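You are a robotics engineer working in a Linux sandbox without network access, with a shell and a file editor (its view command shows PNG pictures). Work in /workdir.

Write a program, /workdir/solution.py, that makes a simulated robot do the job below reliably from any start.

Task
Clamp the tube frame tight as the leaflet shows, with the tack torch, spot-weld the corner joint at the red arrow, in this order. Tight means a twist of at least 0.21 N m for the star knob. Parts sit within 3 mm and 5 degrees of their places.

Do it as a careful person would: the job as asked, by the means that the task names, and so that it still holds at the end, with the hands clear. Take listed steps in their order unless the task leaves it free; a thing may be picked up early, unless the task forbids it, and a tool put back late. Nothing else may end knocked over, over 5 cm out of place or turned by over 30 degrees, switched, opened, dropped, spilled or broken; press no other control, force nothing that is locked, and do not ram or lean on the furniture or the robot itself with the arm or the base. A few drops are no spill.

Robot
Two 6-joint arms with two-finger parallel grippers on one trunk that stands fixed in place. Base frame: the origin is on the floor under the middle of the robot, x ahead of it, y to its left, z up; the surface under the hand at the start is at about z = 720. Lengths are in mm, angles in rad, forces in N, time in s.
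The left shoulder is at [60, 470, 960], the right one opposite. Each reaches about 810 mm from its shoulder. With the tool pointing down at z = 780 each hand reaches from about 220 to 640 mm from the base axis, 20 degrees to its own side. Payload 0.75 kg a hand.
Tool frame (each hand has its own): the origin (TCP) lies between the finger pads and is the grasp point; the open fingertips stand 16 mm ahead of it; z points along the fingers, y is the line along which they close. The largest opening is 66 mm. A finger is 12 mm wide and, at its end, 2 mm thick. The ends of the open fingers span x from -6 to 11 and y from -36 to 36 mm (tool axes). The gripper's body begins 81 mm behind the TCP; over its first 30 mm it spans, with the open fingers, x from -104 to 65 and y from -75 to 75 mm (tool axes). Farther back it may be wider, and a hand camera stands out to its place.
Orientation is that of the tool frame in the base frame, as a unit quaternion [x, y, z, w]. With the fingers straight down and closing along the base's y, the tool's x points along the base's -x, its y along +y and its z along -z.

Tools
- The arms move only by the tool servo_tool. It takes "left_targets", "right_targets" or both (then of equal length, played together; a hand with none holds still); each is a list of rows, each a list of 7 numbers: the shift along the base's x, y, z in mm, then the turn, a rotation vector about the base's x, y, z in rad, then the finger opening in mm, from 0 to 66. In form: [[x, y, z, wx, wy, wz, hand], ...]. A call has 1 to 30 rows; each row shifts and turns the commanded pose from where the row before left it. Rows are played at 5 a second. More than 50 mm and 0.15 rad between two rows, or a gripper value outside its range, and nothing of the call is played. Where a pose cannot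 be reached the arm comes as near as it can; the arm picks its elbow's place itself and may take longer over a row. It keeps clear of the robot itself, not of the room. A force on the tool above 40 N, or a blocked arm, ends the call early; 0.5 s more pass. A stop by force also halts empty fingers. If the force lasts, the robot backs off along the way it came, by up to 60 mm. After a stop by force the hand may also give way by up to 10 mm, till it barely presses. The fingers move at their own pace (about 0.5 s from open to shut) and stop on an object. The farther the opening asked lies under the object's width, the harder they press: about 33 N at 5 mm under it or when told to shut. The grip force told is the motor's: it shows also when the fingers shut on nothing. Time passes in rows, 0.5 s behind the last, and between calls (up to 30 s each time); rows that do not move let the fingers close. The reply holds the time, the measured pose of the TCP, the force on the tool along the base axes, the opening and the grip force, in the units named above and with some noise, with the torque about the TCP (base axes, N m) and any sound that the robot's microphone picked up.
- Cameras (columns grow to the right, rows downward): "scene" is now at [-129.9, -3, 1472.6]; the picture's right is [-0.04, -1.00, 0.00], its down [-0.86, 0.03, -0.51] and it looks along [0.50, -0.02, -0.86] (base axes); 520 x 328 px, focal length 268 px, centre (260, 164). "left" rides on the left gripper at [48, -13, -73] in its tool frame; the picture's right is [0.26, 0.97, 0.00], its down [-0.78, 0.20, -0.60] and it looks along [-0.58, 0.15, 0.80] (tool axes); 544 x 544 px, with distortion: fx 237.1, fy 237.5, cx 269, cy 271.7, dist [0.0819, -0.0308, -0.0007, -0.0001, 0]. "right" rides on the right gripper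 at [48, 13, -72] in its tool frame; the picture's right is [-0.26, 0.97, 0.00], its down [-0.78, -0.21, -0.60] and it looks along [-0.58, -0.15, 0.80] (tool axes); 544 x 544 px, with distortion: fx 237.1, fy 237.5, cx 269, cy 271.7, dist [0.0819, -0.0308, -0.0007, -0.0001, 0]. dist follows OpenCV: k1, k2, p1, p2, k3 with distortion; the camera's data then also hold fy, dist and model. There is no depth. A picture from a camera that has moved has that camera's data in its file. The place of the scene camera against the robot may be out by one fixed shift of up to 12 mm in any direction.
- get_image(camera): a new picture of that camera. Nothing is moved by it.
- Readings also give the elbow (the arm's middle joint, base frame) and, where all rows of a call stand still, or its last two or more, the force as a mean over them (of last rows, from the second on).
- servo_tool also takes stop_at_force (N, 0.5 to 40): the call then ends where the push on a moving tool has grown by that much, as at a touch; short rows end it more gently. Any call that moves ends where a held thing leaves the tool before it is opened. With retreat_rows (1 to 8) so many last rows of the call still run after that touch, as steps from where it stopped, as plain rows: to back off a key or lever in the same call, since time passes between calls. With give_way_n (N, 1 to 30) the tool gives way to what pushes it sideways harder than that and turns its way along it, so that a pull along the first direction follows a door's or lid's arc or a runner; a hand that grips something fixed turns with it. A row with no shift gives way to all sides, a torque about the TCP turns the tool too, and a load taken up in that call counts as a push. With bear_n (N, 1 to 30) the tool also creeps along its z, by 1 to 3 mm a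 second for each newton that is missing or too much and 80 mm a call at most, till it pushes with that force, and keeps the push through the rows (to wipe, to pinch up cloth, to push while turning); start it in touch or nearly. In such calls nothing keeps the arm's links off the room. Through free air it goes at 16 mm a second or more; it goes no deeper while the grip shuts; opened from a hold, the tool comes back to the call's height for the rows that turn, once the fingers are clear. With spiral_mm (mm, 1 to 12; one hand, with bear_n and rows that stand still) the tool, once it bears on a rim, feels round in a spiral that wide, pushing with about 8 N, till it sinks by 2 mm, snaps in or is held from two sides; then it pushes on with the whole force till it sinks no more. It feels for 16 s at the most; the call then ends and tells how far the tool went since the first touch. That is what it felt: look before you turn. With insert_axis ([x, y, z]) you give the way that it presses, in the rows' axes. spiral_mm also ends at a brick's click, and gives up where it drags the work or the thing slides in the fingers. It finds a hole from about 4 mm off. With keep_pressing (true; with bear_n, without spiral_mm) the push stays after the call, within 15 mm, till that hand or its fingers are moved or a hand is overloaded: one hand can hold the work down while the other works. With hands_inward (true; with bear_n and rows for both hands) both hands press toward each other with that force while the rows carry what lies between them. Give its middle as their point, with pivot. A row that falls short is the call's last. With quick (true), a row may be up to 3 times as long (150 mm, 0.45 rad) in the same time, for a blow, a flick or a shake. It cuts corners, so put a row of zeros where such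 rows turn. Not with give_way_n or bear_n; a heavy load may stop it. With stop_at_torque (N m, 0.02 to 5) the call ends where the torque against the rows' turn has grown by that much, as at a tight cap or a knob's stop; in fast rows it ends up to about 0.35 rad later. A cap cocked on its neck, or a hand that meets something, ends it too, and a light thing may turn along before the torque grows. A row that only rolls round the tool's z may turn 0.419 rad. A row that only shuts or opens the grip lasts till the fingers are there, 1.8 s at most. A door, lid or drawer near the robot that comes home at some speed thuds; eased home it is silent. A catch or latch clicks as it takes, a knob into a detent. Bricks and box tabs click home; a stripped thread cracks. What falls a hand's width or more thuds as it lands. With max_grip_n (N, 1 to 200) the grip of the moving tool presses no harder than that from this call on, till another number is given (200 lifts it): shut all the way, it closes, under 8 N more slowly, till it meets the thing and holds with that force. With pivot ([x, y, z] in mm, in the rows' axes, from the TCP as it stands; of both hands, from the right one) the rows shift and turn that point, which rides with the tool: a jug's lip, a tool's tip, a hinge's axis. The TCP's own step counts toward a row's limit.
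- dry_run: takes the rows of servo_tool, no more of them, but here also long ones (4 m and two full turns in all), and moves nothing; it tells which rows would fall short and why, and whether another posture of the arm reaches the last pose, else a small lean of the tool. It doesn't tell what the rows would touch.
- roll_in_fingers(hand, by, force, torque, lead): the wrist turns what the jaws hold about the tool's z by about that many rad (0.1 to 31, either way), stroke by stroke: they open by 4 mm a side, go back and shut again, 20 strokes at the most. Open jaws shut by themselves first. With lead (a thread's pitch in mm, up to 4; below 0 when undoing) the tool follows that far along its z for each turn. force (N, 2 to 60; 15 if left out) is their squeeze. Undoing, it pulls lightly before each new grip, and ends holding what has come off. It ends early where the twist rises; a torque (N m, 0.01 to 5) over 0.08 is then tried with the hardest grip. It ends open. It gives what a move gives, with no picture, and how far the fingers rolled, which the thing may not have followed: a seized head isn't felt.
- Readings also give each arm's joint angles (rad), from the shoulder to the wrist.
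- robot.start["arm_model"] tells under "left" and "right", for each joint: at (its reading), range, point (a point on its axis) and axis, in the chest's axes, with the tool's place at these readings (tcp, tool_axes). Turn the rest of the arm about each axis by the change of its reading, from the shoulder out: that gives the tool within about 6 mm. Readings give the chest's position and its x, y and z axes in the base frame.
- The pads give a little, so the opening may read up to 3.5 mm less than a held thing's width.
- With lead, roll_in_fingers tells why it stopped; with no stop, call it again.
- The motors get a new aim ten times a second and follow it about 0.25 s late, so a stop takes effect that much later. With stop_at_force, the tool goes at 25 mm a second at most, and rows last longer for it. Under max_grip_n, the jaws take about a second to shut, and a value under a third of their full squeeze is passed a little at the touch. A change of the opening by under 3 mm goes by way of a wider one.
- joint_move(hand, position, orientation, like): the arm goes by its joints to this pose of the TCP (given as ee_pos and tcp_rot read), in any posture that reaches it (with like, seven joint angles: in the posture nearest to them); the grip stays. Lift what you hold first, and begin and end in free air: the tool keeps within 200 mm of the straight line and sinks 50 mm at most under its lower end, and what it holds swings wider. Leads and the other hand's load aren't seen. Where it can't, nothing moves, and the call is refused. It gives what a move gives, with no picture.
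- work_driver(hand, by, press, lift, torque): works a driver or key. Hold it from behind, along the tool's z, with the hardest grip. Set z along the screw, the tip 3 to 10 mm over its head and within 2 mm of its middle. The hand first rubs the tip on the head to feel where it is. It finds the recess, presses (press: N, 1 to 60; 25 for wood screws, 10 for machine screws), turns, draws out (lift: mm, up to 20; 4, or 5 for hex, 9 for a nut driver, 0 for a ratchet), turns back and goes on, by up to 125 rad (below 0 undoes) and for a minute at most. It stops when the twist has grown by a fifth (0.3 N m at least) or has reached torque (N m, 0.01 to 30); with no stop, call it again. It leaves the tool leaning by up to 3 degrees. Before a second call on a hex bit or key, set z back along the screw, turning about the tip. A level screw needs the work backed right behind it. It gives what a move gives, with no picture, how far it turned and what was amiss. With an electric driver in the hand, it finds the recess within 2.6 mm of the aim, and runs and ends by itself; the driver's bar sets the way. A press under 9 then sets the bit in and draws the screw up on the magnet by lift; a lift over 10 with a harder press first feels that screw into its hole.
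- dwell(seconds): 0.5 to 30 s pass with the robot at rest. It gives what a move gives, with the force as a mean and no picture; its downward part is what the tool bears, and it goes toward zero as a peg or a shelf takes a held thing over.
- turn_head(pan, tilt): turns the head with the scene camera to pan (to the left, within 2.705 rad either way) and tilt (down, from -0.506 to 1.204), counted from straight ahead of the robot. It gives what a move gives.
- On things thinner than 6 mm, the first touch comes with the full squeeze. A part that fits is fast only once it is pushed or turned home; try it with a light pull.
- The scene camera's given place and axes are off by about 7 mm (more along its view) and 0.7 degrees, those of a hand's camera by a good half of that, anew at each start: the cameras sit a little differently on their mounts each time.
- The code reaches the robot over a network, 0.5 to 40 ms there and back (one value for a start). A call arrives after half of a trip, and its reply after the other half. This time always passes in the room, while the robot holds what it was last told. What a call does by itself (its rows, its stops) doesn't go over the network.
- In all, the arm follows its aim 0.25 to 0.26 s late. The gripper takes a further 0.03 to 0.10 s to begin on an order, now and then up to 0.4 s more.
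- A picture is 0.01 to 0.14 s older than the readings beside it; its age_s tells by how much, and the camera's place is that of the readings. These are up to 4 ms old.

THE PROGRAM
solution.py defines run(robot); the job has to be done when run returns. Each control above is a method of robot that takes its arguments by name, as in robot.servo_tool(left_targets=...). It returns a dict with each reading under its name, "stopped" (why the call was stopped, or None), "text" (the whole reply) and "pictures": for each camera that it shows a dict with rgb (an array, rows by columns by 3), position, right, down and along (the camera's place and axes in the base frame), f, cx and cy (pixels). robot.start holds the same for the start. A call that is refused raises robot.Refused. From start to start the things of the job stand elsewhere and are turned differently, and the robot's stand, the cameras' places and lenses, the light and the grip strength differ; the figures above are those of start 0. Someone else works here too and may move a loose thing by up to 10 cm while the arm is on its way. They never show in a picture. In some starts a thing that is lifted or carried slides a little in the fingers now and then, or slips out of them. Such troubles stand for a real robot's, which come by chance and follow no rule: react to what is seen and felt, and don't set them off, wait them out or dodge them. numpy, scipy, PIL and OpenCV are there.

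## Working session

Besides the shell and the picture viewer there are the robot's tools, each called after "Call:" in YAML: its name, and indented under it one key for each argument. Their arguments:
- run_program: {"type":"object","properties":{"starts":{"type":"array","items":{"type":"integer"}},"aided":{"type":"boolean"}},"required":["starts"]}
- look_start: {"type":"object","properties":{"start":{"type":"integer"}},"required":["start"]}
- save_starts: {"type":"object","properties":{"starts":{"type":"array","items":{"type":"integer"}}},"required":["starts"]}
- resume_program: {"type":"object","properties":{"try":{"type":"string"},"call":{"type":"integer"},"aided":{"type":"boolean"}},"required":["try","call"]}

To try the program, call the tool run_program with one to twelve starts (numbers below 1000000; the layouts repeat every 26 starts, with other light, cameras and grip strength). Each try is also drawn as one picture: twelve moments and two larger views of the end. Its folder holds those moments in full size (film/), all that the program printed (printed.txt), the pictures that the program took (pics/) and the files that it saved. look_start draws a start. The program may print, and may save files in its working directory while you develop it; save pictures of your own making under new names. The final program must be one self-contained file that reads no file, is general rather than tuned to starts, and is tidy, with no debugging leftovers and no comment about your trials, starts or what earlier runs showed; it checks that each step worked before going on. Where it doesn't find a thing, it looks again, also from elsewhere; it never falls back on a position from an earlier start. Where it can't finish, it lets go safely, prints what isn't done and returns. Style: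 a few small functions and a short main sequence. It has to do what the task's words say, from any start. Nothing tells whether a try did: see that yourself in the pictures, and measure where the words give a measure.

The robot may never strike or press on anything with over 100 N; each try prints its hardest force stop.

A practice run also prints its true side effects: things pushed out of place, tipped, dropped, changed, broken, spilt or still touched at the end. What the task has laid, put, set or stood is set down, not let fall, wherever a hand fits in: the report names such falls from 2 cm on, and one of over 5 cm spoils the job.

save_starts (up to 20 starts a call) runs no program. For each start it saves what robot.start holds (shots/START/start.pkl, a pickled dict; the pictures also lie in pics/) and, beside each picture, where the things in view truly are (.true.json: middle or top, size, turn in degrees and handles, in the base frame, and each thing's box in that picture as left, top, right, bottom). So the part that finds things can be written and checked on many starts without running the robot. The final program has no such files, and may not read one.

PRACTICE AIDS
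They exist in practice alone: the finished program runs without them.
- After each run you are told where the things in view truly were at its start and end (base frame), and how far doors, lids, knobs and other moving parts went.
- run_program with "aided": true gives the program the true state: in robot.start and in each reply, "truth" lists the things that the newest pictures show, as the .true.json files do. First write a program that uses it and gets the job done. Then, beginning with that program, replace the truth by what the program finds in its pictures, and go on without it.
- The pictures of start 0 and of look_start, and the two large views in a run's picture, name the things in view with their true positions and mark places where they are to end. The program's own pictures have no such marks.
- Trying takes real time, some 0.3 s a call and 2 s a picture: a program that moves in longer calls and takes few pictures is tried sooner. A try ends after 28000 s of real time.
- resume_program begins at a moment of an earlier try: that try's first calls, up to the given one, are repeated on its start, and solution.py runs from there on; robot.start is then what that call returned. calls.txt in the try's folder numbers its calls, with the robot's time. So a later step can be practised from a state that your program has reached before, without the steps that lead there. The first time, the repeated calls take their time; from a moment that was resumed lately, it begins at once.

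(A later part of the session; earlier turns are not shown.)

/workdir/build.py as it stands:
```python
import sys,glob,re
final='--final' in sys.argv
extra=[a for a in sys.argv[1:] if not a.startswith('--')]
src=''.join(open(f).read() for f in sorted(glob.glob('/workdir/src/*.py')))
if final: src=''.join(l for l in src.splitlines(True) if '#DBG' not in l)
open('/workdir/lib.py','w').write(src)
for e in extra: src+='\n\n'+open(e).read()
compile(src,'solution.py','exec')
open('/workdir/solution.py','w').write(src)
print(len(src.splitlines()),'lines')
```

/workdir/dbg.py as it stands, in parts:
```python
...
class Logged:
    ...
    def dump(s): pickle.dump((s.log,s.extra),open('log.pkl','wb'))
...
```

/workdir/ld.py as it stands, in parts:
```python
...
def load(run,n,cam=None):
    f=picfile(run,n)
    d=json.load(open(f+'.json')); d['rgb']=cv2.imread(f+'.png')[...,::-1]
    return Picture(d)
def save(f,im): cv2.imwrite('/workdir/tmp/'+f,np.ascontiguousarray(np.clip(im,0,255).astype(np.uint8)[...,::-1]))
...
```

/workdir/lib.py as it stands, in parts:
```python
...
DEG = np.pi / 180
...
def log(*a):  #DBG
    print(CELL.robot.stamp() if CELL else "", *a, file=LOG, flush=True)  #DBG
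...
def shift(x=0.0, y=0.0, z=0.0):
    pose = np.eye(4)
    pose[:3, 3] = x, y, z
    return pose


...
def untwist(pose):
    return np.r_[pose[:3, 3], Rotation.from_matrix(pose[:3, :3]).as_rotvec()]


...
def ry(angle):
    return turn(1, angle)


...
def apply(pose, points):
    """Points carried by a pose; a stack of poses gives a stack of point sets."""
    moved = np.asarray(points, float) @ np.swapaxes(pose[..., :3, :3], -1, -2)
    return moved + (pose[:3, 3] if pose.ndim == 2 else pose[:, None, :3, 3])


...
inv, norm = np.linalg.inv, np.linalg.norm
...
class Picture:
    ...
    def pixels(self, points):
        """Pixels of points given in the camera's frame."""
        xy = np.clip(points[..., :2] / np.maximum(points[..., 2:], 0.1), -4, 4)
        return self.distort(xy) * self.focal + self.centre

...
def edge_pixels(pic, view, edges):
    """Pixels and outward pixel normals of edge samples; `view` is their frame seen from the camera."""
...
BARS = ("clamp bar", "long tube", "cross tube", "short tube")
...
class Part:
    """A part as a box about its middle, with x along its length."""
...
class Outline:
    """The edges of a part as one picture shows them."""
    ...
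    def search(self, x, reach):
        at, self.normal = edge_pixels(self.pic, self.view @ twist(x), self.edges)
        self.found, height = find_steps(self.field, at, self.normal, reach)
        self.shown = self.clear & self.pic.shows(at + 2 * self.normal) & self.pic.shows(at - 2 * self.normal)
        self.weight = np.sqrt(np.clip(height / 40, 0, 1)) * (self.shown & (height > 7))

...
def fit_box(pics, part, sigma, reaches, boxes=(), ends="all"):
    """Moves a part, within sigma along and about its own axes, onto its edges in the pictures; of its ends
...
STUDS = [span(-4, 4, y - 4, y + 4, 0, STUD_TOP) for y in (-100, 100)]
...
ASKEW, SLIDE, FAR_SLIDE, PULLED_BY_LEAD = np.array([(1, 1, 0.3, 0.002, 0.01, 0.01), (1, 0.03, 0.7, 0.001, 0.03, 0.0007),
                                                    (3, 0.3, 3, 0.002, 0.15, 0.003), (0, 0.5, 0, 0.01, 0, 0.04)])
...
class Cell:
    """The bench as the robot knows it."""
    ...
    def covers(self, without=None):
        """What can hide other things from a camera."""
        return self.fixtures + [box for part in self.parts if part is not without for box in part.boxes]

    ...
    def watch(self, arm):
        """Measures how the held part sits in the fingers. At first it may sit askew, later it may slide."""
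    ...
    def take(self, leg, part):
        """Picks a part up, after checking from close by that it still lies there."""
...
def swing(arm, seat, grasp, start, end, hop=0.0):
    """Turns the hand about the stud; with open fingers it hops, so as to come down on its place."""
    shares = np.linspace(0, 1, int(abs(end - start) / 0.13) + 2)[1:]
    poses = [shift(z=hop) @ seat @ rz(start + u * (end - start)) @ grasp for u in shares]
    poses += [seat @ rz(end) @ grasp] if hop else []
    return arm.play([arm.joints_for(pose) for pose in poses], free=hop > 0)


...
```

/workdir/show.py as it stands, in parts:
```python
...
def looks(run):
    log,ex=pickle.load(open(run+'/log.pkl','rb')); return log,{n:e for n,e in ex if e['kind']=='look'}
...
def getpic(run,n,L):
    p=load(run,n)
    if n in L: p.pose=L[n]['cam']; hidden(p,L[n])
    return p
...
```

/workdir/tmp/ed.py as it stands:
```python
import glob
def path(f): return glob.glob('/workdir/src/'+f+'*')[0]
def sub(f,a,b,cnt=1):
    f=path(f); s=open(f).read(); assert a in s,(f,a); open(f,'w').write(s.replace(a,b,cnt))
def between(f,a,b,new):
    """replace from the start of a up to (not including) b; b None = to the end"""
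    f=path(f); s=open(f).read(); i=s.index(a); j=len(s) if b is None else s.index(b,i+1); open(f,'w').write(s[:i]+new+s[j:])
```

View /workdir/tmp/a.png

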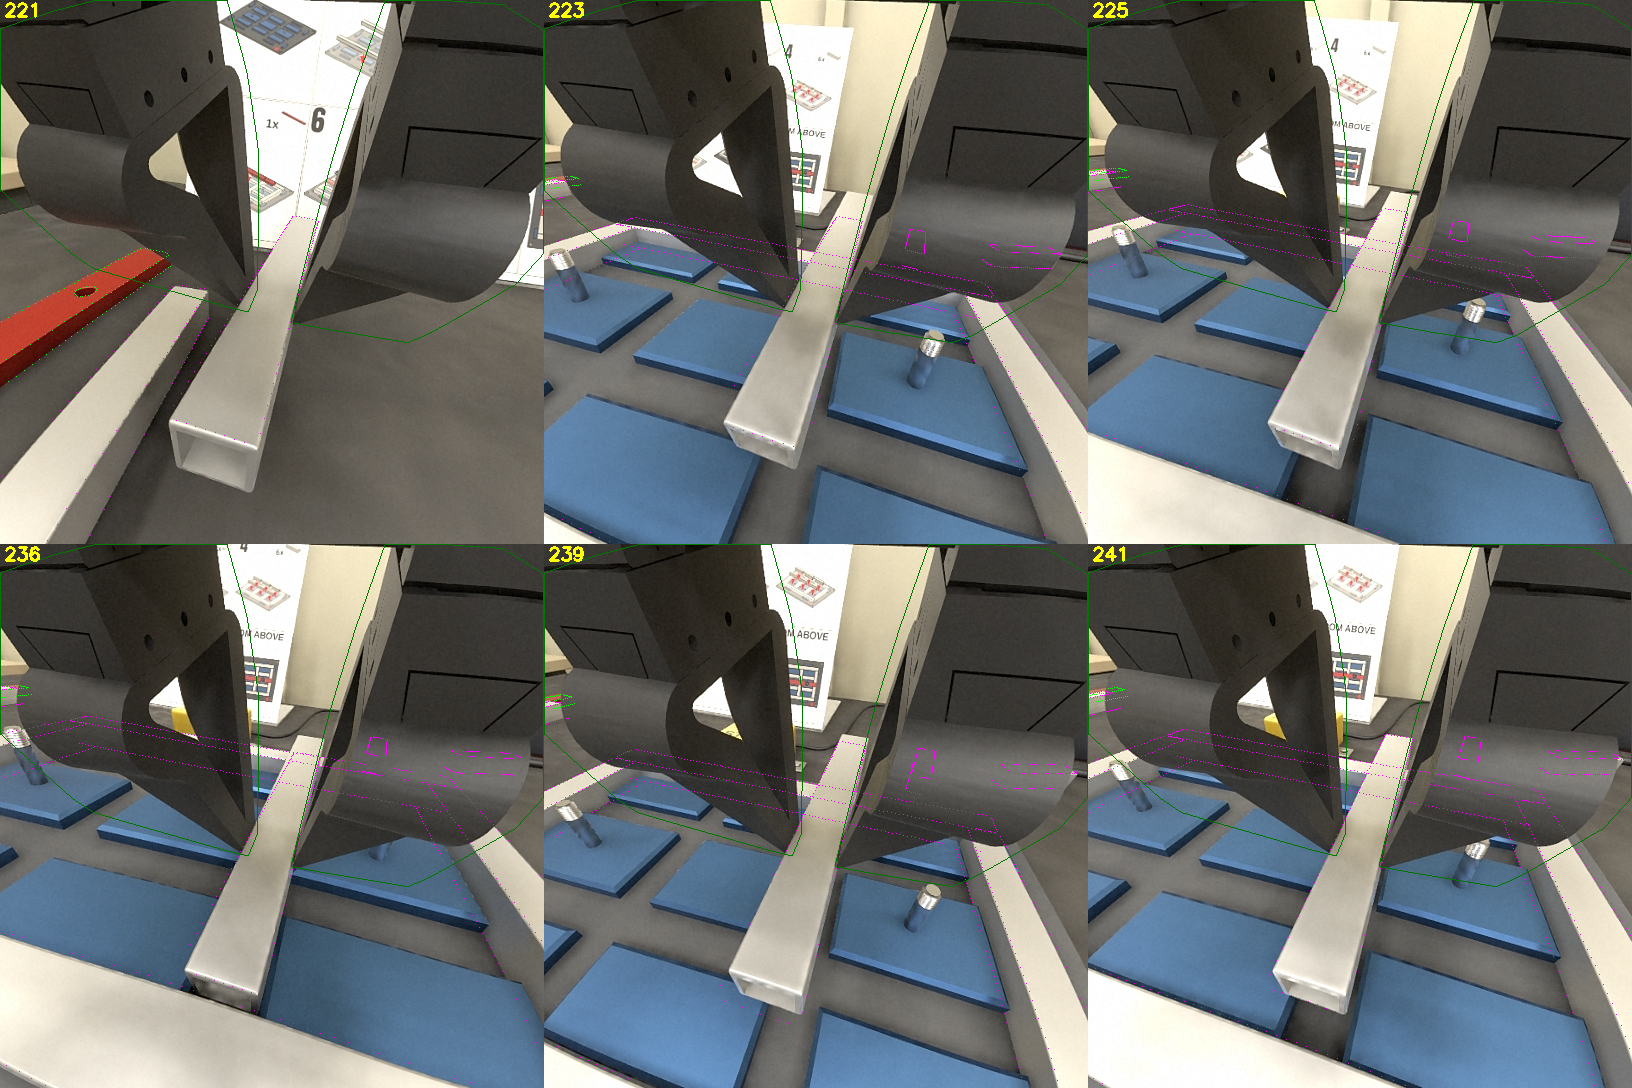

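```bash
cd /workdir && cp -r src tmp/src_0730 && cat > tmp/w1.py <<'E'
"""offline test of Cell.watch on recorded carries: w1.py out.pkl runprefix..."""
import sys; sys.path.insert(0,'/workdir')
from show import *
import lib, io, time
lib.log=lambda *a:None
class FA:
    def place_load(s): s.load.pose=s.pose@s.hold
class FR:
    def truth(s,p): return ''
class FC(Cell):
    def __init__(s): s.robot=FR(); s.fixtures=STUDS
    def look(s,arm): arm.place_load(); return s.pic
out=[]
for run in sorted(r for pat in sys.argv[2:] for r in glob.glob('/workdir/runs/'+pat+'*')):
    try: log,L=looks(run)
    except Exception: continue
    rep={l[0]:l[3] for l in log}
    J=None; arm=None; cell=FC(); last=None
    for n in sorted(L):
        e=L[n]
        if e['load'] is None:
            if arm and e['side']==arm.side: arm=None
            continue
        kind,pose=e['parts'][e['load']]
        if kind not in BARS: continue
        if J is None:
            a=[t for l in log for t in (l[3].get('truth') or []) if 'jig' in t['name']]
            st=[np.array(l[3][e['side']+'_ee_pos']) for l in log if l[0]<n and e['side']+'_ee_pos' in l[3]][-1]-e['tool'][:3,3]
            J=np.array([round((st[0]-15)/50)*50+15,round((st[1]-40)/50)*50+40,732])
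        cell.parts=[Part(k,p) for k,p in e['parts']]; part=cell.parts[e['load']]
        if arm is None or arm.side!=e['side']:
            arm=FA(); arm.side=e['side']; arm.hold=inv(e['tool'])@pose; arm.first_hold=None
        arm.pose=e['tool']; arm.load=part; cell.pic=getpic(run,n,L); t0=time.time()
        cell.watch(arm); dt=time.time()-t0
        T=[t for t in rep[n].get('truth') or [] if t['name']==kind]
        if not T: continue
        t=min(T,key=lambda t:norm(np.array(t['centre'])-J-part.pose[:3,3]))
        d=part.pose[:3,3]-(np.array(t['centre'])-J)
        if norm(d)>25: continue
        tilt=np.degrees(np.arccos(min(part.pose[2,2],1)))
        out.append((run[-11:].lstrip('/s'),n,kind,part.pose[:3,:3].T@d,tilt,t['tilt'],dt,arm.hold.copy(),part.pose[:3,3]))
pickle.dump(out,open(sys.argv[1],'wb'))
E
cat > tmp/w2.py <<'E'
import sys,pickle,numpy as np
np.set_printoptions(precision=1,suppress=True,linewidth=200)
A=[{(o[0],o[1]):o for f in fs.split(',') for o in pickle.load(open(f,'rb'))} for fs in sys.argv[1:]]
for a in A:
    for kind in ('long tube','cross tube','short tube','clamp bar'):
        v=[o for o in a.values() if o[2]==kind and abs(o[8][0])<130 and abs(o[8][1])<190]; d=np.array([o[3] for o in v]); t=np.array([o[4]-o[5] for o in v])
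        print(kind,len(v),'mean',d.mean(0),'sd',d.std(0),'tilt sd %.2f'%t.std(),'bad x',(abs(d[:,0])>2.5).sum(),'bad tilt',(abs(t)>2.5).sum(),'dt %.2f'%np.mean([o[6] for o in v]))
    print()
for k in A[0]:
    os=[a.get(k) for a in A]
    if all(os) and abs(os[0][8][0])<130 and abs(os[0][8][1])<190 and any(abs(o[3][0])>2.8 or abs(o[4]-o[5])>2.8 for o in os): print(k,os[0][2][:5],*[f'| {o[3]} {o[4]:.1f}/{o[5]}' for o in os])
E
python3 build.py && (python3 tmp/w1.py tmp/wa1.pkl 052 & python3 tmp/w1.py tmp/wa2.pkl 051 049 048; wait) && python3 tmp/w2.py tmp/wa1.pkl,tmp/wa2.pkl
```

```text
1791 lines
long tube 179 mean [-0.2 -0.1 -0.2] sd [1.5 0.5 1.2] tilt sd 0.69 bad x 20 bad tilt 1 dt 0.04
cross tube 285 mean [-0.5 -0.1 -0.8] sd [1.3 0.4 0.8] tilt sd 1.07 bad x 28 bad tilt 6 dt 0.04
short tube 301 mean [-0.1  0.3 -0.7] sd [2.  0.5 1.8] tilt sd 18.95 bad x 12 bad tilt 37 dt 0.04
clamp bar 40 mean [-1.1 -0.  -0.1] sd [0.8 0.3 2. ] tilt sd 1.14 bad x 1 bad tilt 2 dt 0.04

('052_start53', 223) cross | [-3.3  1.  -3.2] 3.7/11
('052_start53', 225) cross | [-2.9  0.2 -3.5] 3.7/11
('052_start53', 236) cross | [-5.9 -0.2 -0.7] 5.8/7
('052_start53', 239) cross | [-3.6 -0.3  1.6] 1.6/2
('052_start53', 241) cross | [-3.4 -0.7  1. ] 3.3/4
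('052_start53', 252) cross | [-4.3 -0.8 -0.3] 6.3/7
('052_start53', 269) cross | [-3.5 -0.3 -0.2] 1.5/2
('052_start53', 325) cross | [-2.8 -0.3 -1.2] 9.1/7
('052_start60', 212) cross | [-3.  -0.5 -1. ] 3.9/3
('052_start60', 378) short | [-1.4  0.1 -1.5] 5.4/1
('052_start60', 380) short | [-0.   0.5 -2. ] 7.3/11
('052_start60', 384) short | [-0.8  0.6 -1.7] 0.5/4
('052_start64', 117) long  | [ 3.3 -0.5 -0.3] 1.0/0
('052_start64', 120) long  | [ 3.1 -0.6 -1. ] 0.3/1
('052_start64', 122) long  | [ 3.  -0.4 -0.8] 1.4/1
('052_start64', 128) long  | [ 3.3 -0.6 -0.7] 1.7/1
('052_start66', 313) short | [-0.6  1.5  0.6] 0.6/4
('052_start66', 321) short | [1.2 0.5 0.3] 0.1/4
('049_start46', 76) long  | [ 1.1  0.  -0.2] 18.1/15
('049_start46', 94) long  | [ 2.9 -0.3  0.4] 1.9/3
('049_start46', 106) long  | [ 3.2  0.  -0.4] 1.0/2
('049_start46', 110) long  | [ 3.2 -0.6  0.5] 2.2/3
('049_start46', 196) long  | [-3.   0.7  0.6] 1.3/1
('049_start46', 198) long  | [-2.9  0.7  0.6] 1.8/2
('051_start27', 253) cross | [-2.7 -0.  -1.9] 9.1/12
('051_start28', 366) short | [-0.1 -0.6 -0.7] 1.8/89
('051_start28', 368) short | [ 0.5 -0.2  0.6] 7.8/90
('051_start28', 373) short | [ 0.9  0.1 -0.1] 0.3/90
('051_start28', 376) short | [-0.6 -0.5 -0.4] 0.2/90
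('051_start28', 378) short | [-0.7 -0.1  0.2] 7.0/90
('051_start28', 383) short | [ 1.  -0.6 -0.6] 0.5/90
('051_start28', 386) short | [-0.6 -0.3 -0.2] 0.2/90
('051_start28', 388) short | [ 1.3 -0.3  0.4] 7.3/90
('051_start28', 391) short | [ 1.  -0.1 -0.4] 0.2/90
('051_start28', 466) short | [0.1 0.2 0.7] 7.2/10
('051_start28', 550) short | [ 2.3  1.1 -4.4] 1.0/6
('051_start28', 552) short | [ 1.2  2.1 -5.9] 2.3/6
('051_start28', 554) short | [ 1.3  1.7 -5.5] 5.4/11
('051_start29', 74) long  | [-2.9 -0.  -1.7] 0.5/0
('051_start29', 244) cross | [-4.6 -0.4 -0.6] 2.2/4
('051_start29', 246) cross | [-4.5 -0.4  0.9] 3.0/1
('051_start29', 253) cross | [-5.9 -0.7 -1.8] 7.4/8
('051_start29', 418) short | [-1.2  0.2  2. ] 1.1/5
('051_start29', 420) short | [1.5 0.4 2.1] 6.8/11
('051_start32', 218) cross | [-3.3 -0.7 -0.3] 0.3/1
('051_start32', 228) cross | [-3.1 -0.7 -0.3] 0.7/2
('051_start32', 230) cross | [-3.  -0.1 -0.7] 3.5/2
('051_start32', 238) cross | [-2.9 -0.7 -0.7] 0.7/2
('051_start32', 240) cross | [-3.6 -0.3 -0.8] 3.3/2
('051_start33', 163) cross | [-2.9  0.3 -1.3] 0.5/0
('051_start33', 329) short | [-0.5  0.1  0.3] 0.7/90
('051_start33', 331) short | [ 0.5  0.4 -0.1] 6.6/90
('051_start33', 336) short | [ 1.  -0.2  0.4] 0.4/90
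('051_start33', 339) short | [-0.6  0.8  0.1] 0.7/90
('051_start33', 341) short | [1.1 0.2 0.2] 7.8/90
('051_start33', 346) short | [ 0.8 -0.6  0.7] 0.3/90
('051_start33', 547) clamp | [-0.8 -0.1  8.9] 1.6/7
('051_start33', 549) clamp | [-1.  -0.1  6.8] 3.7/0
('051_start42', 104) long  | [-3.1  0.4 -0.3] 0.4/1
('051_start42', 441) short | [ 1.   0.4 -1.7] 5.1/1
('051_start42', 461) short | [ 0.6  0.4 -2. ] 5.9/1
('051_start42', 500) short | [10.7  1.5 17.2] 7.0/0
('051_start42', 509) short | [-3.8 -0.2  0.4] 1.6/0
('051_start42', 512) short | [-9.7 -0.3 -3.2] 2.1/1
('051_start42', 514) short | [-9.4  0.3 -2.9] 7.5/10
('051_start42', 520) short | [-9.3  0.1 -3.8] 1.8/0
('051_start42', 523) short | [-9.7  0.6 -3.5] 0.4/1
('051_start42', 525) short | [-9.1 -0.  -4. ] 7.7/9
('051_start42', 531) short | [-9.5 -0.1 -3.8] 2.1/1
('051_start42', 534) short | [-9.7  0.3 -3.5] 0.3/1
('051_start42', 536) short | [-9.4  0.2 -3.8] 7.4/9
('051_start42', 542) short | [-9.5  0.1 -3.9] 1.8/1
('051_start43', 382) short | [-1.5  0.7  1.7] 1.8/8
('051_start43', 407) short | [-1.   0.2  0.4] 0.7/4
('051_start43', 409) short | [-1.1  0.3  0.6] 7.1/10
('051_start43', 418) short | [-0.1  0.6  0.4] 0.2/3
('051_start43', 490) short | [-2.5  0.9  1.2] 0.3/6
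('051_start43', 498) short | [-1.4  0.4  0.7] 0.2/5
```

```bash
cd /workdir/tmp && python3 - <<'E'
from ed import *
between('f_cell','    def watch(self, arm):','    def take(self, leg, part):','''    def watch(self, arm):
        """Measures how the held part sits in the fingers. At first it may sit askew, later it may slide or swing."""
        pic, part, fresh = self.look(arm), arm.load, arm.first_hold is None
        before, best = arm.hold if fresh else arm.first_hold, 0.45
        usual = np.maximum(ASKEW if fresh else SLIDE, (part.kind == "tack torch") * PULLED_BY_LEAD)
        far = [(np.maximum(usual, FAR_SLIDE), (16, 7, 3, 1.5), pitch) for pitch in (0, -7, 7, -14, 14)]
        for sigma, reaches, pitch in [(usual, (7, 3, 1.5), 0), *far]:
            part.pose = arm.pose @ shift(z=10) @ ry(pitch * DEG) @ shift(z=-10) @ before
            score = fit_box([pic], part, sigma, reaches, self.covers(part), "clear") - 0.12 * (sigma is not usual)
            log("watch", pitch, round(float(score), 2), getattr(part, "info", None), untwist(inv(arm.pose @ before) @ part.pose) * [1, 1, 1, 57, 57, 57], self.robot.truth(part)) if score > best else 0  #DBG
            if score > best:
                best, arm.hold = score, inv(arm.pose) @ part.pose
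                arm.first_hold = arm.hold if fresh or sigma is not usual else arm.first_hold
            if best > 0.8:
                break
        arm.place_load()

''')
E
cd .. && python3 build.py && (python3 tmp/w1.py tmp/wb1.pkl 052 & python3 tmp/w1.py tmp/wb2.pkl 051 049 048; wait) && python3 tmp/w2.py tmp/wa1.pkl,tmp/wa2.pkl tmp/wb1.pkl,tmp/wb2.pkl | grep -v '/90\|/89'
```

```text
1793 lines
long tube 179 mean [-0.2 -0.1 -0.2] sd [1.5 0.5 1.2] tilt sd 0.69 bad x 20 bad tilt 1 dt 0.04
cross tube 285 mean [-0.5 -0.1 -0.8] sd [1.3 0.4 0.8] tilt sd 1.07 bad x 28 bad tilt 6 dt 0.04
short tube 301 mean [-0.1  0.3 -0.7] sd [2.  0.5 1.8] tilt sd 18.95 bad x 12 bad tilt 37 dt 0.04
clamp bar 40 mean [-1.1 -0.  -0.1] sd [0.8 0.3 2. ] tilt sd 1.14 bad x 1 bad tilt 2 dt 0.04

long tube 179 mean [-0.1 -0.1 -0.3] sd [2.  0.5 1.1] tilt sd 0.69 bad x 27 bad tilt 0 dt 0.05
cross tube 285 mean [-0.4 -0.1 -1.1] sd [1.  0.4 1. ] tilt sd 1.08 bad x 17 bad tilt 3 dt 0.04
short tube 301 mean [-0.4  0.  -2. ] sd [2.8 0.5 1.5] tilt sd 18.99 bad x 16 bad tilt 37 dt 0.05
clamp bar 40 mean [-1.  -0.1 -0.7] sd [0.8 0.3 0.7] tilt sd 0.48 bad x 1 bad tilt 0 dt 0.04

('052_start53', 223) cross | [-3.3  1.  -3.2] 3.7/11 | [-3.3  1.  -3.2] 3.7/11
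('052_start53', 225) cross | [-2.9  0.2 -3.5] 3.7/11 | [-2.9  0.2 -3.5] 3.7/11
('052_start53', 236) cross | [-5.9 -0.2 -0.7] 5.8/7 | [-0.1 -0.6  1.1] 6.6/7
('052_start53', 239) cross | [-3.6 -0.3  1.6] 1.6/2 | [-0.5 -0.2  1.2] 1.0/2
('052_start53', 241) cross | [-3.4 -0.7  1. ] 3.3/4 | [-0.3 -0.7  0.6] 2.7/4
('052_start53', 252) cross | [-4.3 -0.8 -0.3] 6.3/7 | [-0.5 -0.7 -1.3] 4.9/7
('052_start53', 269) cross | [-3.5 -0.3 -0.2] 1.5/2 | [-0.5 -0.2  1. ] 1.5/2
('052_start53', 325) cross | [-2.8 -0.3 -1.2] 9.1/7 | [-2.8 -0.3 -1.2] 9.1/7
('052_start53', 525) short | [-1.7 -0.1 -0.9] 1.3/1 | [-3.5 -0.2 -1.3] 3.4/1
('052_start60', 212) cross | [-3.  -0.5 -1. ] 3.9/3 | [-3.  -0.5 -1. ] 3.9/3
('052_start60', 378) short | [-1.4  0.1 -1.5] 5.4/1 | [-1.4  0.1 -1.5] 5.4/1
('052_start60', 380) short | [-0.   0.5 -2. ] 7.3/11 | [-0.   0.5 -2. ] 7.3/11
('052_start60', 384) short | [-0.8  0.6 -1.7] 0.5/4 | [-0.8  0.6 -1.7] 0.5/4
('052_start62', 108) long  | [ 1.4 -1.5  3.5] 1.8/4 | [ 4.3 -0.9  0.4] 1.9/4
('052_start62', 110) long  | [ 1.2 -0.8  4.1] 1.7/1 | [ 3.8 -0.1  1.3] 1.6/1
('052_start64', 117) long  | [ 3.3 -0.5 -0.3] 1.0/0 | [ 3.3 -0.5 -0.3] 1.0/0
('052_start64', 120) long  | [ 3.1 -0.6 -1. ] 0.3/1 | [ 3.1 -0.6 -1. ] 0.3/1
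('052_start64', 122) long  | [ 3.  -0.4 -0.8] 1.4/1 | [ 3.  -0.4 -0.8] 1.4/1
('052_start64', 128) long  | [ 3.3 -0.6 -0.7] 1.7/1 | [ 3.3 -0.6 -0.7] 1.7/1
('052_start66', 313) short | [-0.6  1.5  0.6] 0.6/4 | [ 0.1  0.9 -1.9] 0.9/4
('052_start66', 321) short | [1.2 0.5 0.3] 0.1/4 | [ 1.6 -0.1 -2.5] 1.2/4
('048_start9', 73) long  | [-1.4 -0.8  5. ] 2.4/0 | [-3.  -0.6  0.1] 0.5/0
('048_start9', 75) long  | [-1.9 -0.6  5.9] 2.5/1 | [-3.6 -0.5  0.1] 1.4/1
('048_start9', 82) long  | [-1.1 -0.2  2.5] 0.4/0 | [-3.  -0.1 -0.6] 0.8/0
('049_start39', 237) cross | [ 0.4 -0.2 -0. ] 4.7/3 | [-3.   0.1 -1.4] 5.1/3
('049_start39', 243) cross | [-0.  -0.5 -0.1] 0.3/2 | [-3.2 -0.2 -1.3] 0.9/2
('049_start46', 76) long  | [ 1.1  0.  -0.2] 18.1/15 | [ 4.3 -0.4  2.1] 16.6/15
('049_start46', 78) long  | [ 2.6 -0.   0.4] 7.3/8 | [ 5.4 -0.4  2.5] 6.0/8
('049_start46', 90) long  | [ 2.7 -0.4  0. ] 0.7/1 | [ 5.6 -0.8  2.1] 1.6/1
('049_start46', 92) long  | [ 2.5 -0.5  0.8] 1.2/0 | [ 5.4 -0.9  2.9] 2.4/0
('049_start46', 94) long  | [ 2.9 -0.3  0.4] 1.9/3 | [ 5.8 -0.7  2.5] 0.6/3
('049_start46', 106) long  | [ 3.2  0.  -0.4] 1.0/2 | [ 6.2 -0.4  1.6] 1.3/2
('049_start46', 108) long  | [ 2.8 -0.7 -0.5] 0.2/1 | [ 5.7 -1.1  1.6] 1.3/1
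('049_start46', 110) long  | [ 3.2 -0.6  0.5] 2.2/3 | [ 6.2 -1.   2.5] 0.9/3
('049_start46', 122) long  | [ 2.7  0.2 -0.1] 0.7/1 | [ 5.6 -0.2  1.9] 1.4/1
('049_start46', 196) long  | [-3.   0.7  0.6] 1.3/1 | [-3.   0.7  0.6] 1.3/1
('049_start46', 198) long  | [-2.9  0.7  0.6] 1.8/2 | [-2.9  0.7  0.6] 1.8/2
('051_start27', 253) cross | [-2.7 -0.  -1.9] 9.1/12 | [ 0.   0.3 -2.8] 9.6/12
('051_start28', 466) short | [0.1 0.2 0.7] 7.2/10 | [-0.7 -0.1 -0.9] 7.6/10
('051_start28', 550) short | [ 2.3  1.1 -4.4] 1.0/6 | [ 2.3  1.1 -4.4] 1.0/6
('051_start28', 552) short | [ 1.2  2.1 -5.9] 2.3/6 | [ 1.2  2.1 -5.9] 2.3/6
('051_start28', 554) short | [ 1.3  1.7 -5.5] 5.4/11 | [ 1.3  1.7 -5.5] 5.4/11
('051_start29', 74) long  | [-2.9 -0.  -1.7] 0.5/0 | [-2.9 -0.  -1.7] 0.5/0
('051_start29', 101) long  | [-1.   0.   0.8] 0.3/0 | [-3.6  0.4 -0.7] 1.0/0
('051_start29', 244) cross | [-4.6 -0.4 -0.6] 2.2/4 | [-4.1 -0.3 -0.6] 2.4/4
('051_start29', 246) cross | [-4.5 -0.4  0.9] 3.0/1 | [-3.9 -0.3  0.8] 2.8/1
('051_start29', 253) cross | [-5.9 -0.7 -1.8] 7.4/8 | [-5.3 -0.6 -2. ] 7.2/8
('051_start29', 418) short | [-1.2  0.2  2. ] 1.1/5 | [-0.6 -0.6 -0.6] 0.4/5
('051_start29', 420) short | [1.5 0.4 2.1] 6.8/11 | [-0.1 -0.4 -0.8] 6.2/11
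('051_start32', 218) cross | [-3.3 -0.7 -0.3] 0.3/1 | [-0.6 -0.3 -1.8] 0.3/1
('051_start32', 228) cross | [-3.1 -0.7 -0.3] 0.7/2 | [-0.  -0.3 -1.9] 0.7/2
('051_start32', 230) cross | [-3.  -0.1 -0.7] 3.5/2 | [-0.1  0.2 -2.3] 3.6/2
('051_start32', 238) cross | [-2.9 -0.7 -0.7] 0.7/2 | [ 0.2 -0.3 -2.4] 0.7/2
('051_start32', 240) cross | [-3.6 -0.3 -0.8] 3.3/2 | [-0.6  0.1 -2.4] 3.2/2
('051_start33', 163) cross | [-2.9  0.3 -1.3] 0.5/0 | [-2.9  0.3 -1.3] 0.5/0
('051_start33', 547) clamp | [-0.8 -0.1  8.9] 1.6/7 | [ 0.1 -0.2 -1.1] 7.4/7
('051_start33', 549) clamp | [-1.  -0.1  6.8] 3.7/0 | [ 0.5 -0.2 -1.4] 0.5/0
('051_start42', 104) long  | [-3.1  0.4 -0.3] 0.4/1 | [-3.1  0.4 -0.3] 0.4/1
('051_start42', 441) short | [ 1.   0.4 -1.7] 5.1/1 | [ 2.6  0.8 -3.1] 6.3/1
('051_start42', 444) short | [ 1.4  0.5 -3. ] 4.1/4 | [ 2.8  0.9 -4.7] 3.0/4
('051_start42', 451) short | [ 0.6  0.3 -3.1] 3.6/1 | [ 2.1  0.6 -4.8] 4.5/1
('051_start42', 461) short | [ 0.6  0.4 -2. ] 5.9/1 | [ 2.   0.8 -0.4] 2.5/1
('051_start42', 500) short | [10.7  1.5 17.2] 7.0/0 | [10.7  1.5 17.2] 7.0/0
('051_start42', 509) short | [-3.8 -0.2  0.4] 1.6/0 | [-4.7 -0.4  0.7] 2.5/0
('051_start42', 512) short | [-9.7 -0.3 -3.2] 2.1/1 | [-9.6 -0.5 -3. ] 3.1/1
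('051_start42', 514) short | [-9.4  0.3 -2.9] 7.5/10 | [-15.6   0.3  -3.6] 3.4/10
('051_start42', 520) short | [-9.3  0.1 -3.8] 1.8/0 | [-15.5   0.1  -4.7] 4.6/0
('051_start42', 523) short | [-9.7  0.6 -3.5] 0.4/1 | [-15.8   0.6  -4.4] 3.4/1
('051_start42', 525) short | [-9.1 -0.  -4. ] 7.7/9 | [-15.3  -0.   -4.5] 4.7/9
('051_start42', 531) short | [-9.5 -0.1 -3.8] 2.1/1 | [-15.6  -0.1  -4.6] 4.5/1
('051_start42', 534) short | [-9.7  0.3 -3.5] 0.3/1 | [-15.9   0.3  -4.3] 2.8/1
('051_start42', 536) short | [-9.4  0.2 -3.8] 7.4/9 | [-15.6   0.2  -4.4] 4.7/9
('051_start42', 542) short | [-9.5  0.1 -3.9] 1.8/1 | [-14.5   0.3  -4.2] 1.4/1
('051_start43', 243) cross | [-1.3 -0.8  0.3] 0.8/1 | [-3.  -0.9  0.5] 0.6/1
('051_start43', 382) short | [-1.5  0.7  1.7] 1.8/8 | [-0.6  0.4 -1.7] 5.8/8
('051_start43', 407) short | [-1.   0.2  0.4] 0.7/4 | [-0.6 -0.3 -0.9] 1.6/4
('051_start43', 409) short | [-1.1  0.3  0.6] 7.1/10 | [-0.9 -0.2 -0.7] 8.2/10
('051_start43', 418) short | [-0.1  0.6  0.4] 0.2/3 | [-0.9  0.2 -1. ] 0.7/3
('051_start43', 490) short | [-2.5  0.9  1.2] 0.3/6 | [-0.1 -0.2 -2.3] 1.0/6
('051_start43', 498) short | [-1.4  0.4  0.7] 0.2/5 | [ 0.4 -0.6 -2.8] 1.3/5
```

```bash
cd /workdir && cat > tmp/w3.py <<'E'
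import sys; sys.path.insert(0,'/workdir')
from show import *
import lib
rows=[]
for run in sorted(glob.glob('/workdir/runs/052*')):
    log,L=looks(run)
    for n in sorted(L)[::2]:
        e=L[n]
        if not e['info'] or e['info'][2]<.6: continue
        parts=[Part(k,p) for k,p in e['parts']]
        pl=[p for p in parts if 'tube' in p.kind and abs(p.pose[2,3]-10)<1e-6 and abs(p.pose[:2,3]-p.pose[:2,3].round()).max()<1e-6 and abs(p.pose[0,3])<91]
        if not pl: continue
        pic=getpic(run,n,L)
        for p in pl:
            o=Outline(pic,p,STUDS+[b for q in parts if q is not p for b in q.boxes],'none')
            o.search(np.zeros(6),3)
            at,_=edge_pixels(pic,o.view,o.edges)
            res=((o.found-at)*o.normal).sum(1)   # outward positive, px
            eye=inv(o.view)[:3,3]; ray=eye-o.edges[:,0]
            # mm per px perpendicular to ray in the cross-section
            u=ray*[0,1,1]; u/=norm(u,axis=1,keepdims=True); perp=np.stack([0*u[:,0],u[:,2],-u[:,1]],1)
            k=abs(((pic.pixels(apply(o.view,o.edges[:,0]+.1*perp))-at)*o.normal).sum(1))*10
            phi=np.degrees(np.arctan2(u[:,1]*np.sign(o.edges[:,0,1]),u[:,2]))  # + : eye on this side
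            for i in np.where((o.weight>.6)&~o.end)[0]: rows.append((int(run.split('start')[1]),o.group[i]==4,phi[i],k[i],res[i]))
R=np.array(rows,float); np.save('tmp/w3.npy',R)
for foot in (0,1):
    for lo in range(-70,70,10):
        m=(R[:,1]==foot)&(R[:,2]>=lo)&(R[:,2]<lo+10)
        if m.sum()>50:
            s=''
            for a,b in ((0,1.5),(1.5,2.5),(2.5,9)):
                mm=m&(R[:,3]>a)&(R[:,3]<=b); s+=f' | k{a}: n {mm.sum():5d} px {np.median(R[mm,4]):5.2f} mm {np.median(R[mm,4]/R[mm,3]):5.2f} iqr {np.subtract(*np.percentile(R[mm,4]/R[mm,3],[75,25])):4.2f}' if mm.sum()>20 else ' | '+' '*40
            print('foot' if foot else 'top ',lo,s)
E
python3 tmp/w3.py
```

```text
top  -70  | k0: n   895 px -0.51 mm -0.54 iqr 0.47 | k1.5: n   272 px -0.85 mm -0.51 iqr 0.30 |                                         
top  -60  | k0: n  2201 px -0.54 mm -0.53 iqr 0.53 | k1.5: n   514 px -1.28 mm -0.63 iqr 0.43 | k2.5: n   196 px -1.82 mm -0.64 iqr 0.31
top  -50  | k0: n  3594 px -0.57 mm -0.55 iqr 0.51 | k1.5: n  1154 px -1.65 mm -0.84 iqr 0.42 | k2.5: n   430 px -1.94 mm -0.66 iqr 0.30
top  -40  | k0: n  2977 px -0.71 mm -0.58 iqr 0.45 | k1.5: n  1579 px -1.13 mm -0.60 iqr 0.46 | k2.5: n   730 px -1.51 mm -0.45 iqr 0.31
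top  -30  | k0: n  2802 px -0.56 mm -0.50 iqr 0.42 | k1.5: n  1537 px -0.90 mm -0.48 iqr 0.43 | k2.5: n  1171 px -1.26 mm -0.38 iqr 0.27
top  -20  | k0: n  2360 px -0.36 mm -0.32 iqr 0.44 | k1.5: n  1533 px -0.52 mm -0.29 iqr 0.44 | k2.5: n   743 px -1.11 mm -0.33 iqr 0.46
top  -10  | k0: n  2054 px -0.22 mm -0.20 iqr 0.63 | k1.5: n  3840 px -0.77 mm -0.39 iqr 0.71 | k2.5: n   637 px -0.63 mm -0.21 iqr 0.57
top  0  | k0: n  2307 px -0.28 mm -0.26 iqr 0.57 | k1.5: n  2745 px -0.09 mm -0.04 iqr 0.76 | k2.5: n   877 px -1.55 mm -0.40 iqr 0.32
top  10  | k0: n  3005 px  0.13 mm  0.12 iqr 0.54 | k1.5: n  1697 px -0.06 mm -0.03 iqr 0.48 | k2.5: n  1163 px -1.04 mm -0.33 iqr 0.42
top  20  | k0: n  2562 px  0.36 mm  0.32 iqr 0.41 | k1.5: n  1307 px  0.24 mm  0.14 iqr 0.60 | k2.5: n   968 px -0.32 mm -0.12 iqr 0.63
top  30  | k0: n  3053 px  0.72 mm  0.62 iqr 0.42 | k1.5: n  1398 px  0.96 mm  0.50 iqr 0.37 | k2.5: n   664 px  0.85 mm  0.26 iqr 0.31
top  40  | k0: n  2585 px  0.87 mm  0.86 iqr 0.48 | k1.5: n  1105 px  1.27 mm  0.65 iqr 0.35 | k2.5: n   345 px  1.63 mm  0.60 iqr 0.42
top  50  | k0: n  1843 px  0.96 mm  1.00 iqr 0.53 | k1.5: n   437 px  1.56 mm  0.79 iqr 0.40 | k2.5: n   213 px  1.57 mm  0.56 iqr 0.17
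top  60  | k0: n   687 px  1.08 mm  1.14 iqr 0.36 | k1.5: n   158 px  1.37 mm  0.84 iqr 0.43 |                                         
foot 0  | k0: n  2093 px -2.21 mm -1.90 iqr 1.40 | k1.5: n  1230 px -1.18 mm -0.64 iqr 1.40 | k2.5: n   579 px -0.76 mm -0.23 iqr 0.33
foot 10  | k0: n  2952 px -1.16 mm -1.05 iqr 0.61 | k1.5: n  1501 px -1.68 mm -0.85 iqr 0.59 | k2.5: n   467 px -2.29 mm -0.76 iqr 0.33
foot 20  | k0: n  1718 px -2.28 mm -2.17 iqr 0.58 | k1.5: n   560 px -3.01 mm -1.67 iqr 1.61 | k2.5: n    63 px -0.06 mm -0.02 iqr 0.48
foot 30  | k0: n  1415 px -2.77 mm -2.77 iqr 0.70 | k1.5: n   294 px -0.16 mm -0.09 iqr 0.55 | k2.5: n    68 px -0.21 mm -0.07 iqr 0.21
foot 40  | k0: n   774 px -2.81 mm -3.15 iqr 0.75 | k1.5: n    87 px -0.13 mm -0.06 iqr 0.20 |                                         
foot 50  | k0: n   387 px -2.86 mm -3.99 iqr 1.78 | k1.5: n    29 px -0.23 mm -0.13 iqr 0.38 |                                         
foot 60  | k0: n    93 px -3.05 mm -4.30 iqr 4.30 | k1.5: n    24 px -0.04 mm -0.02 iqr 1.95 |                                         
```

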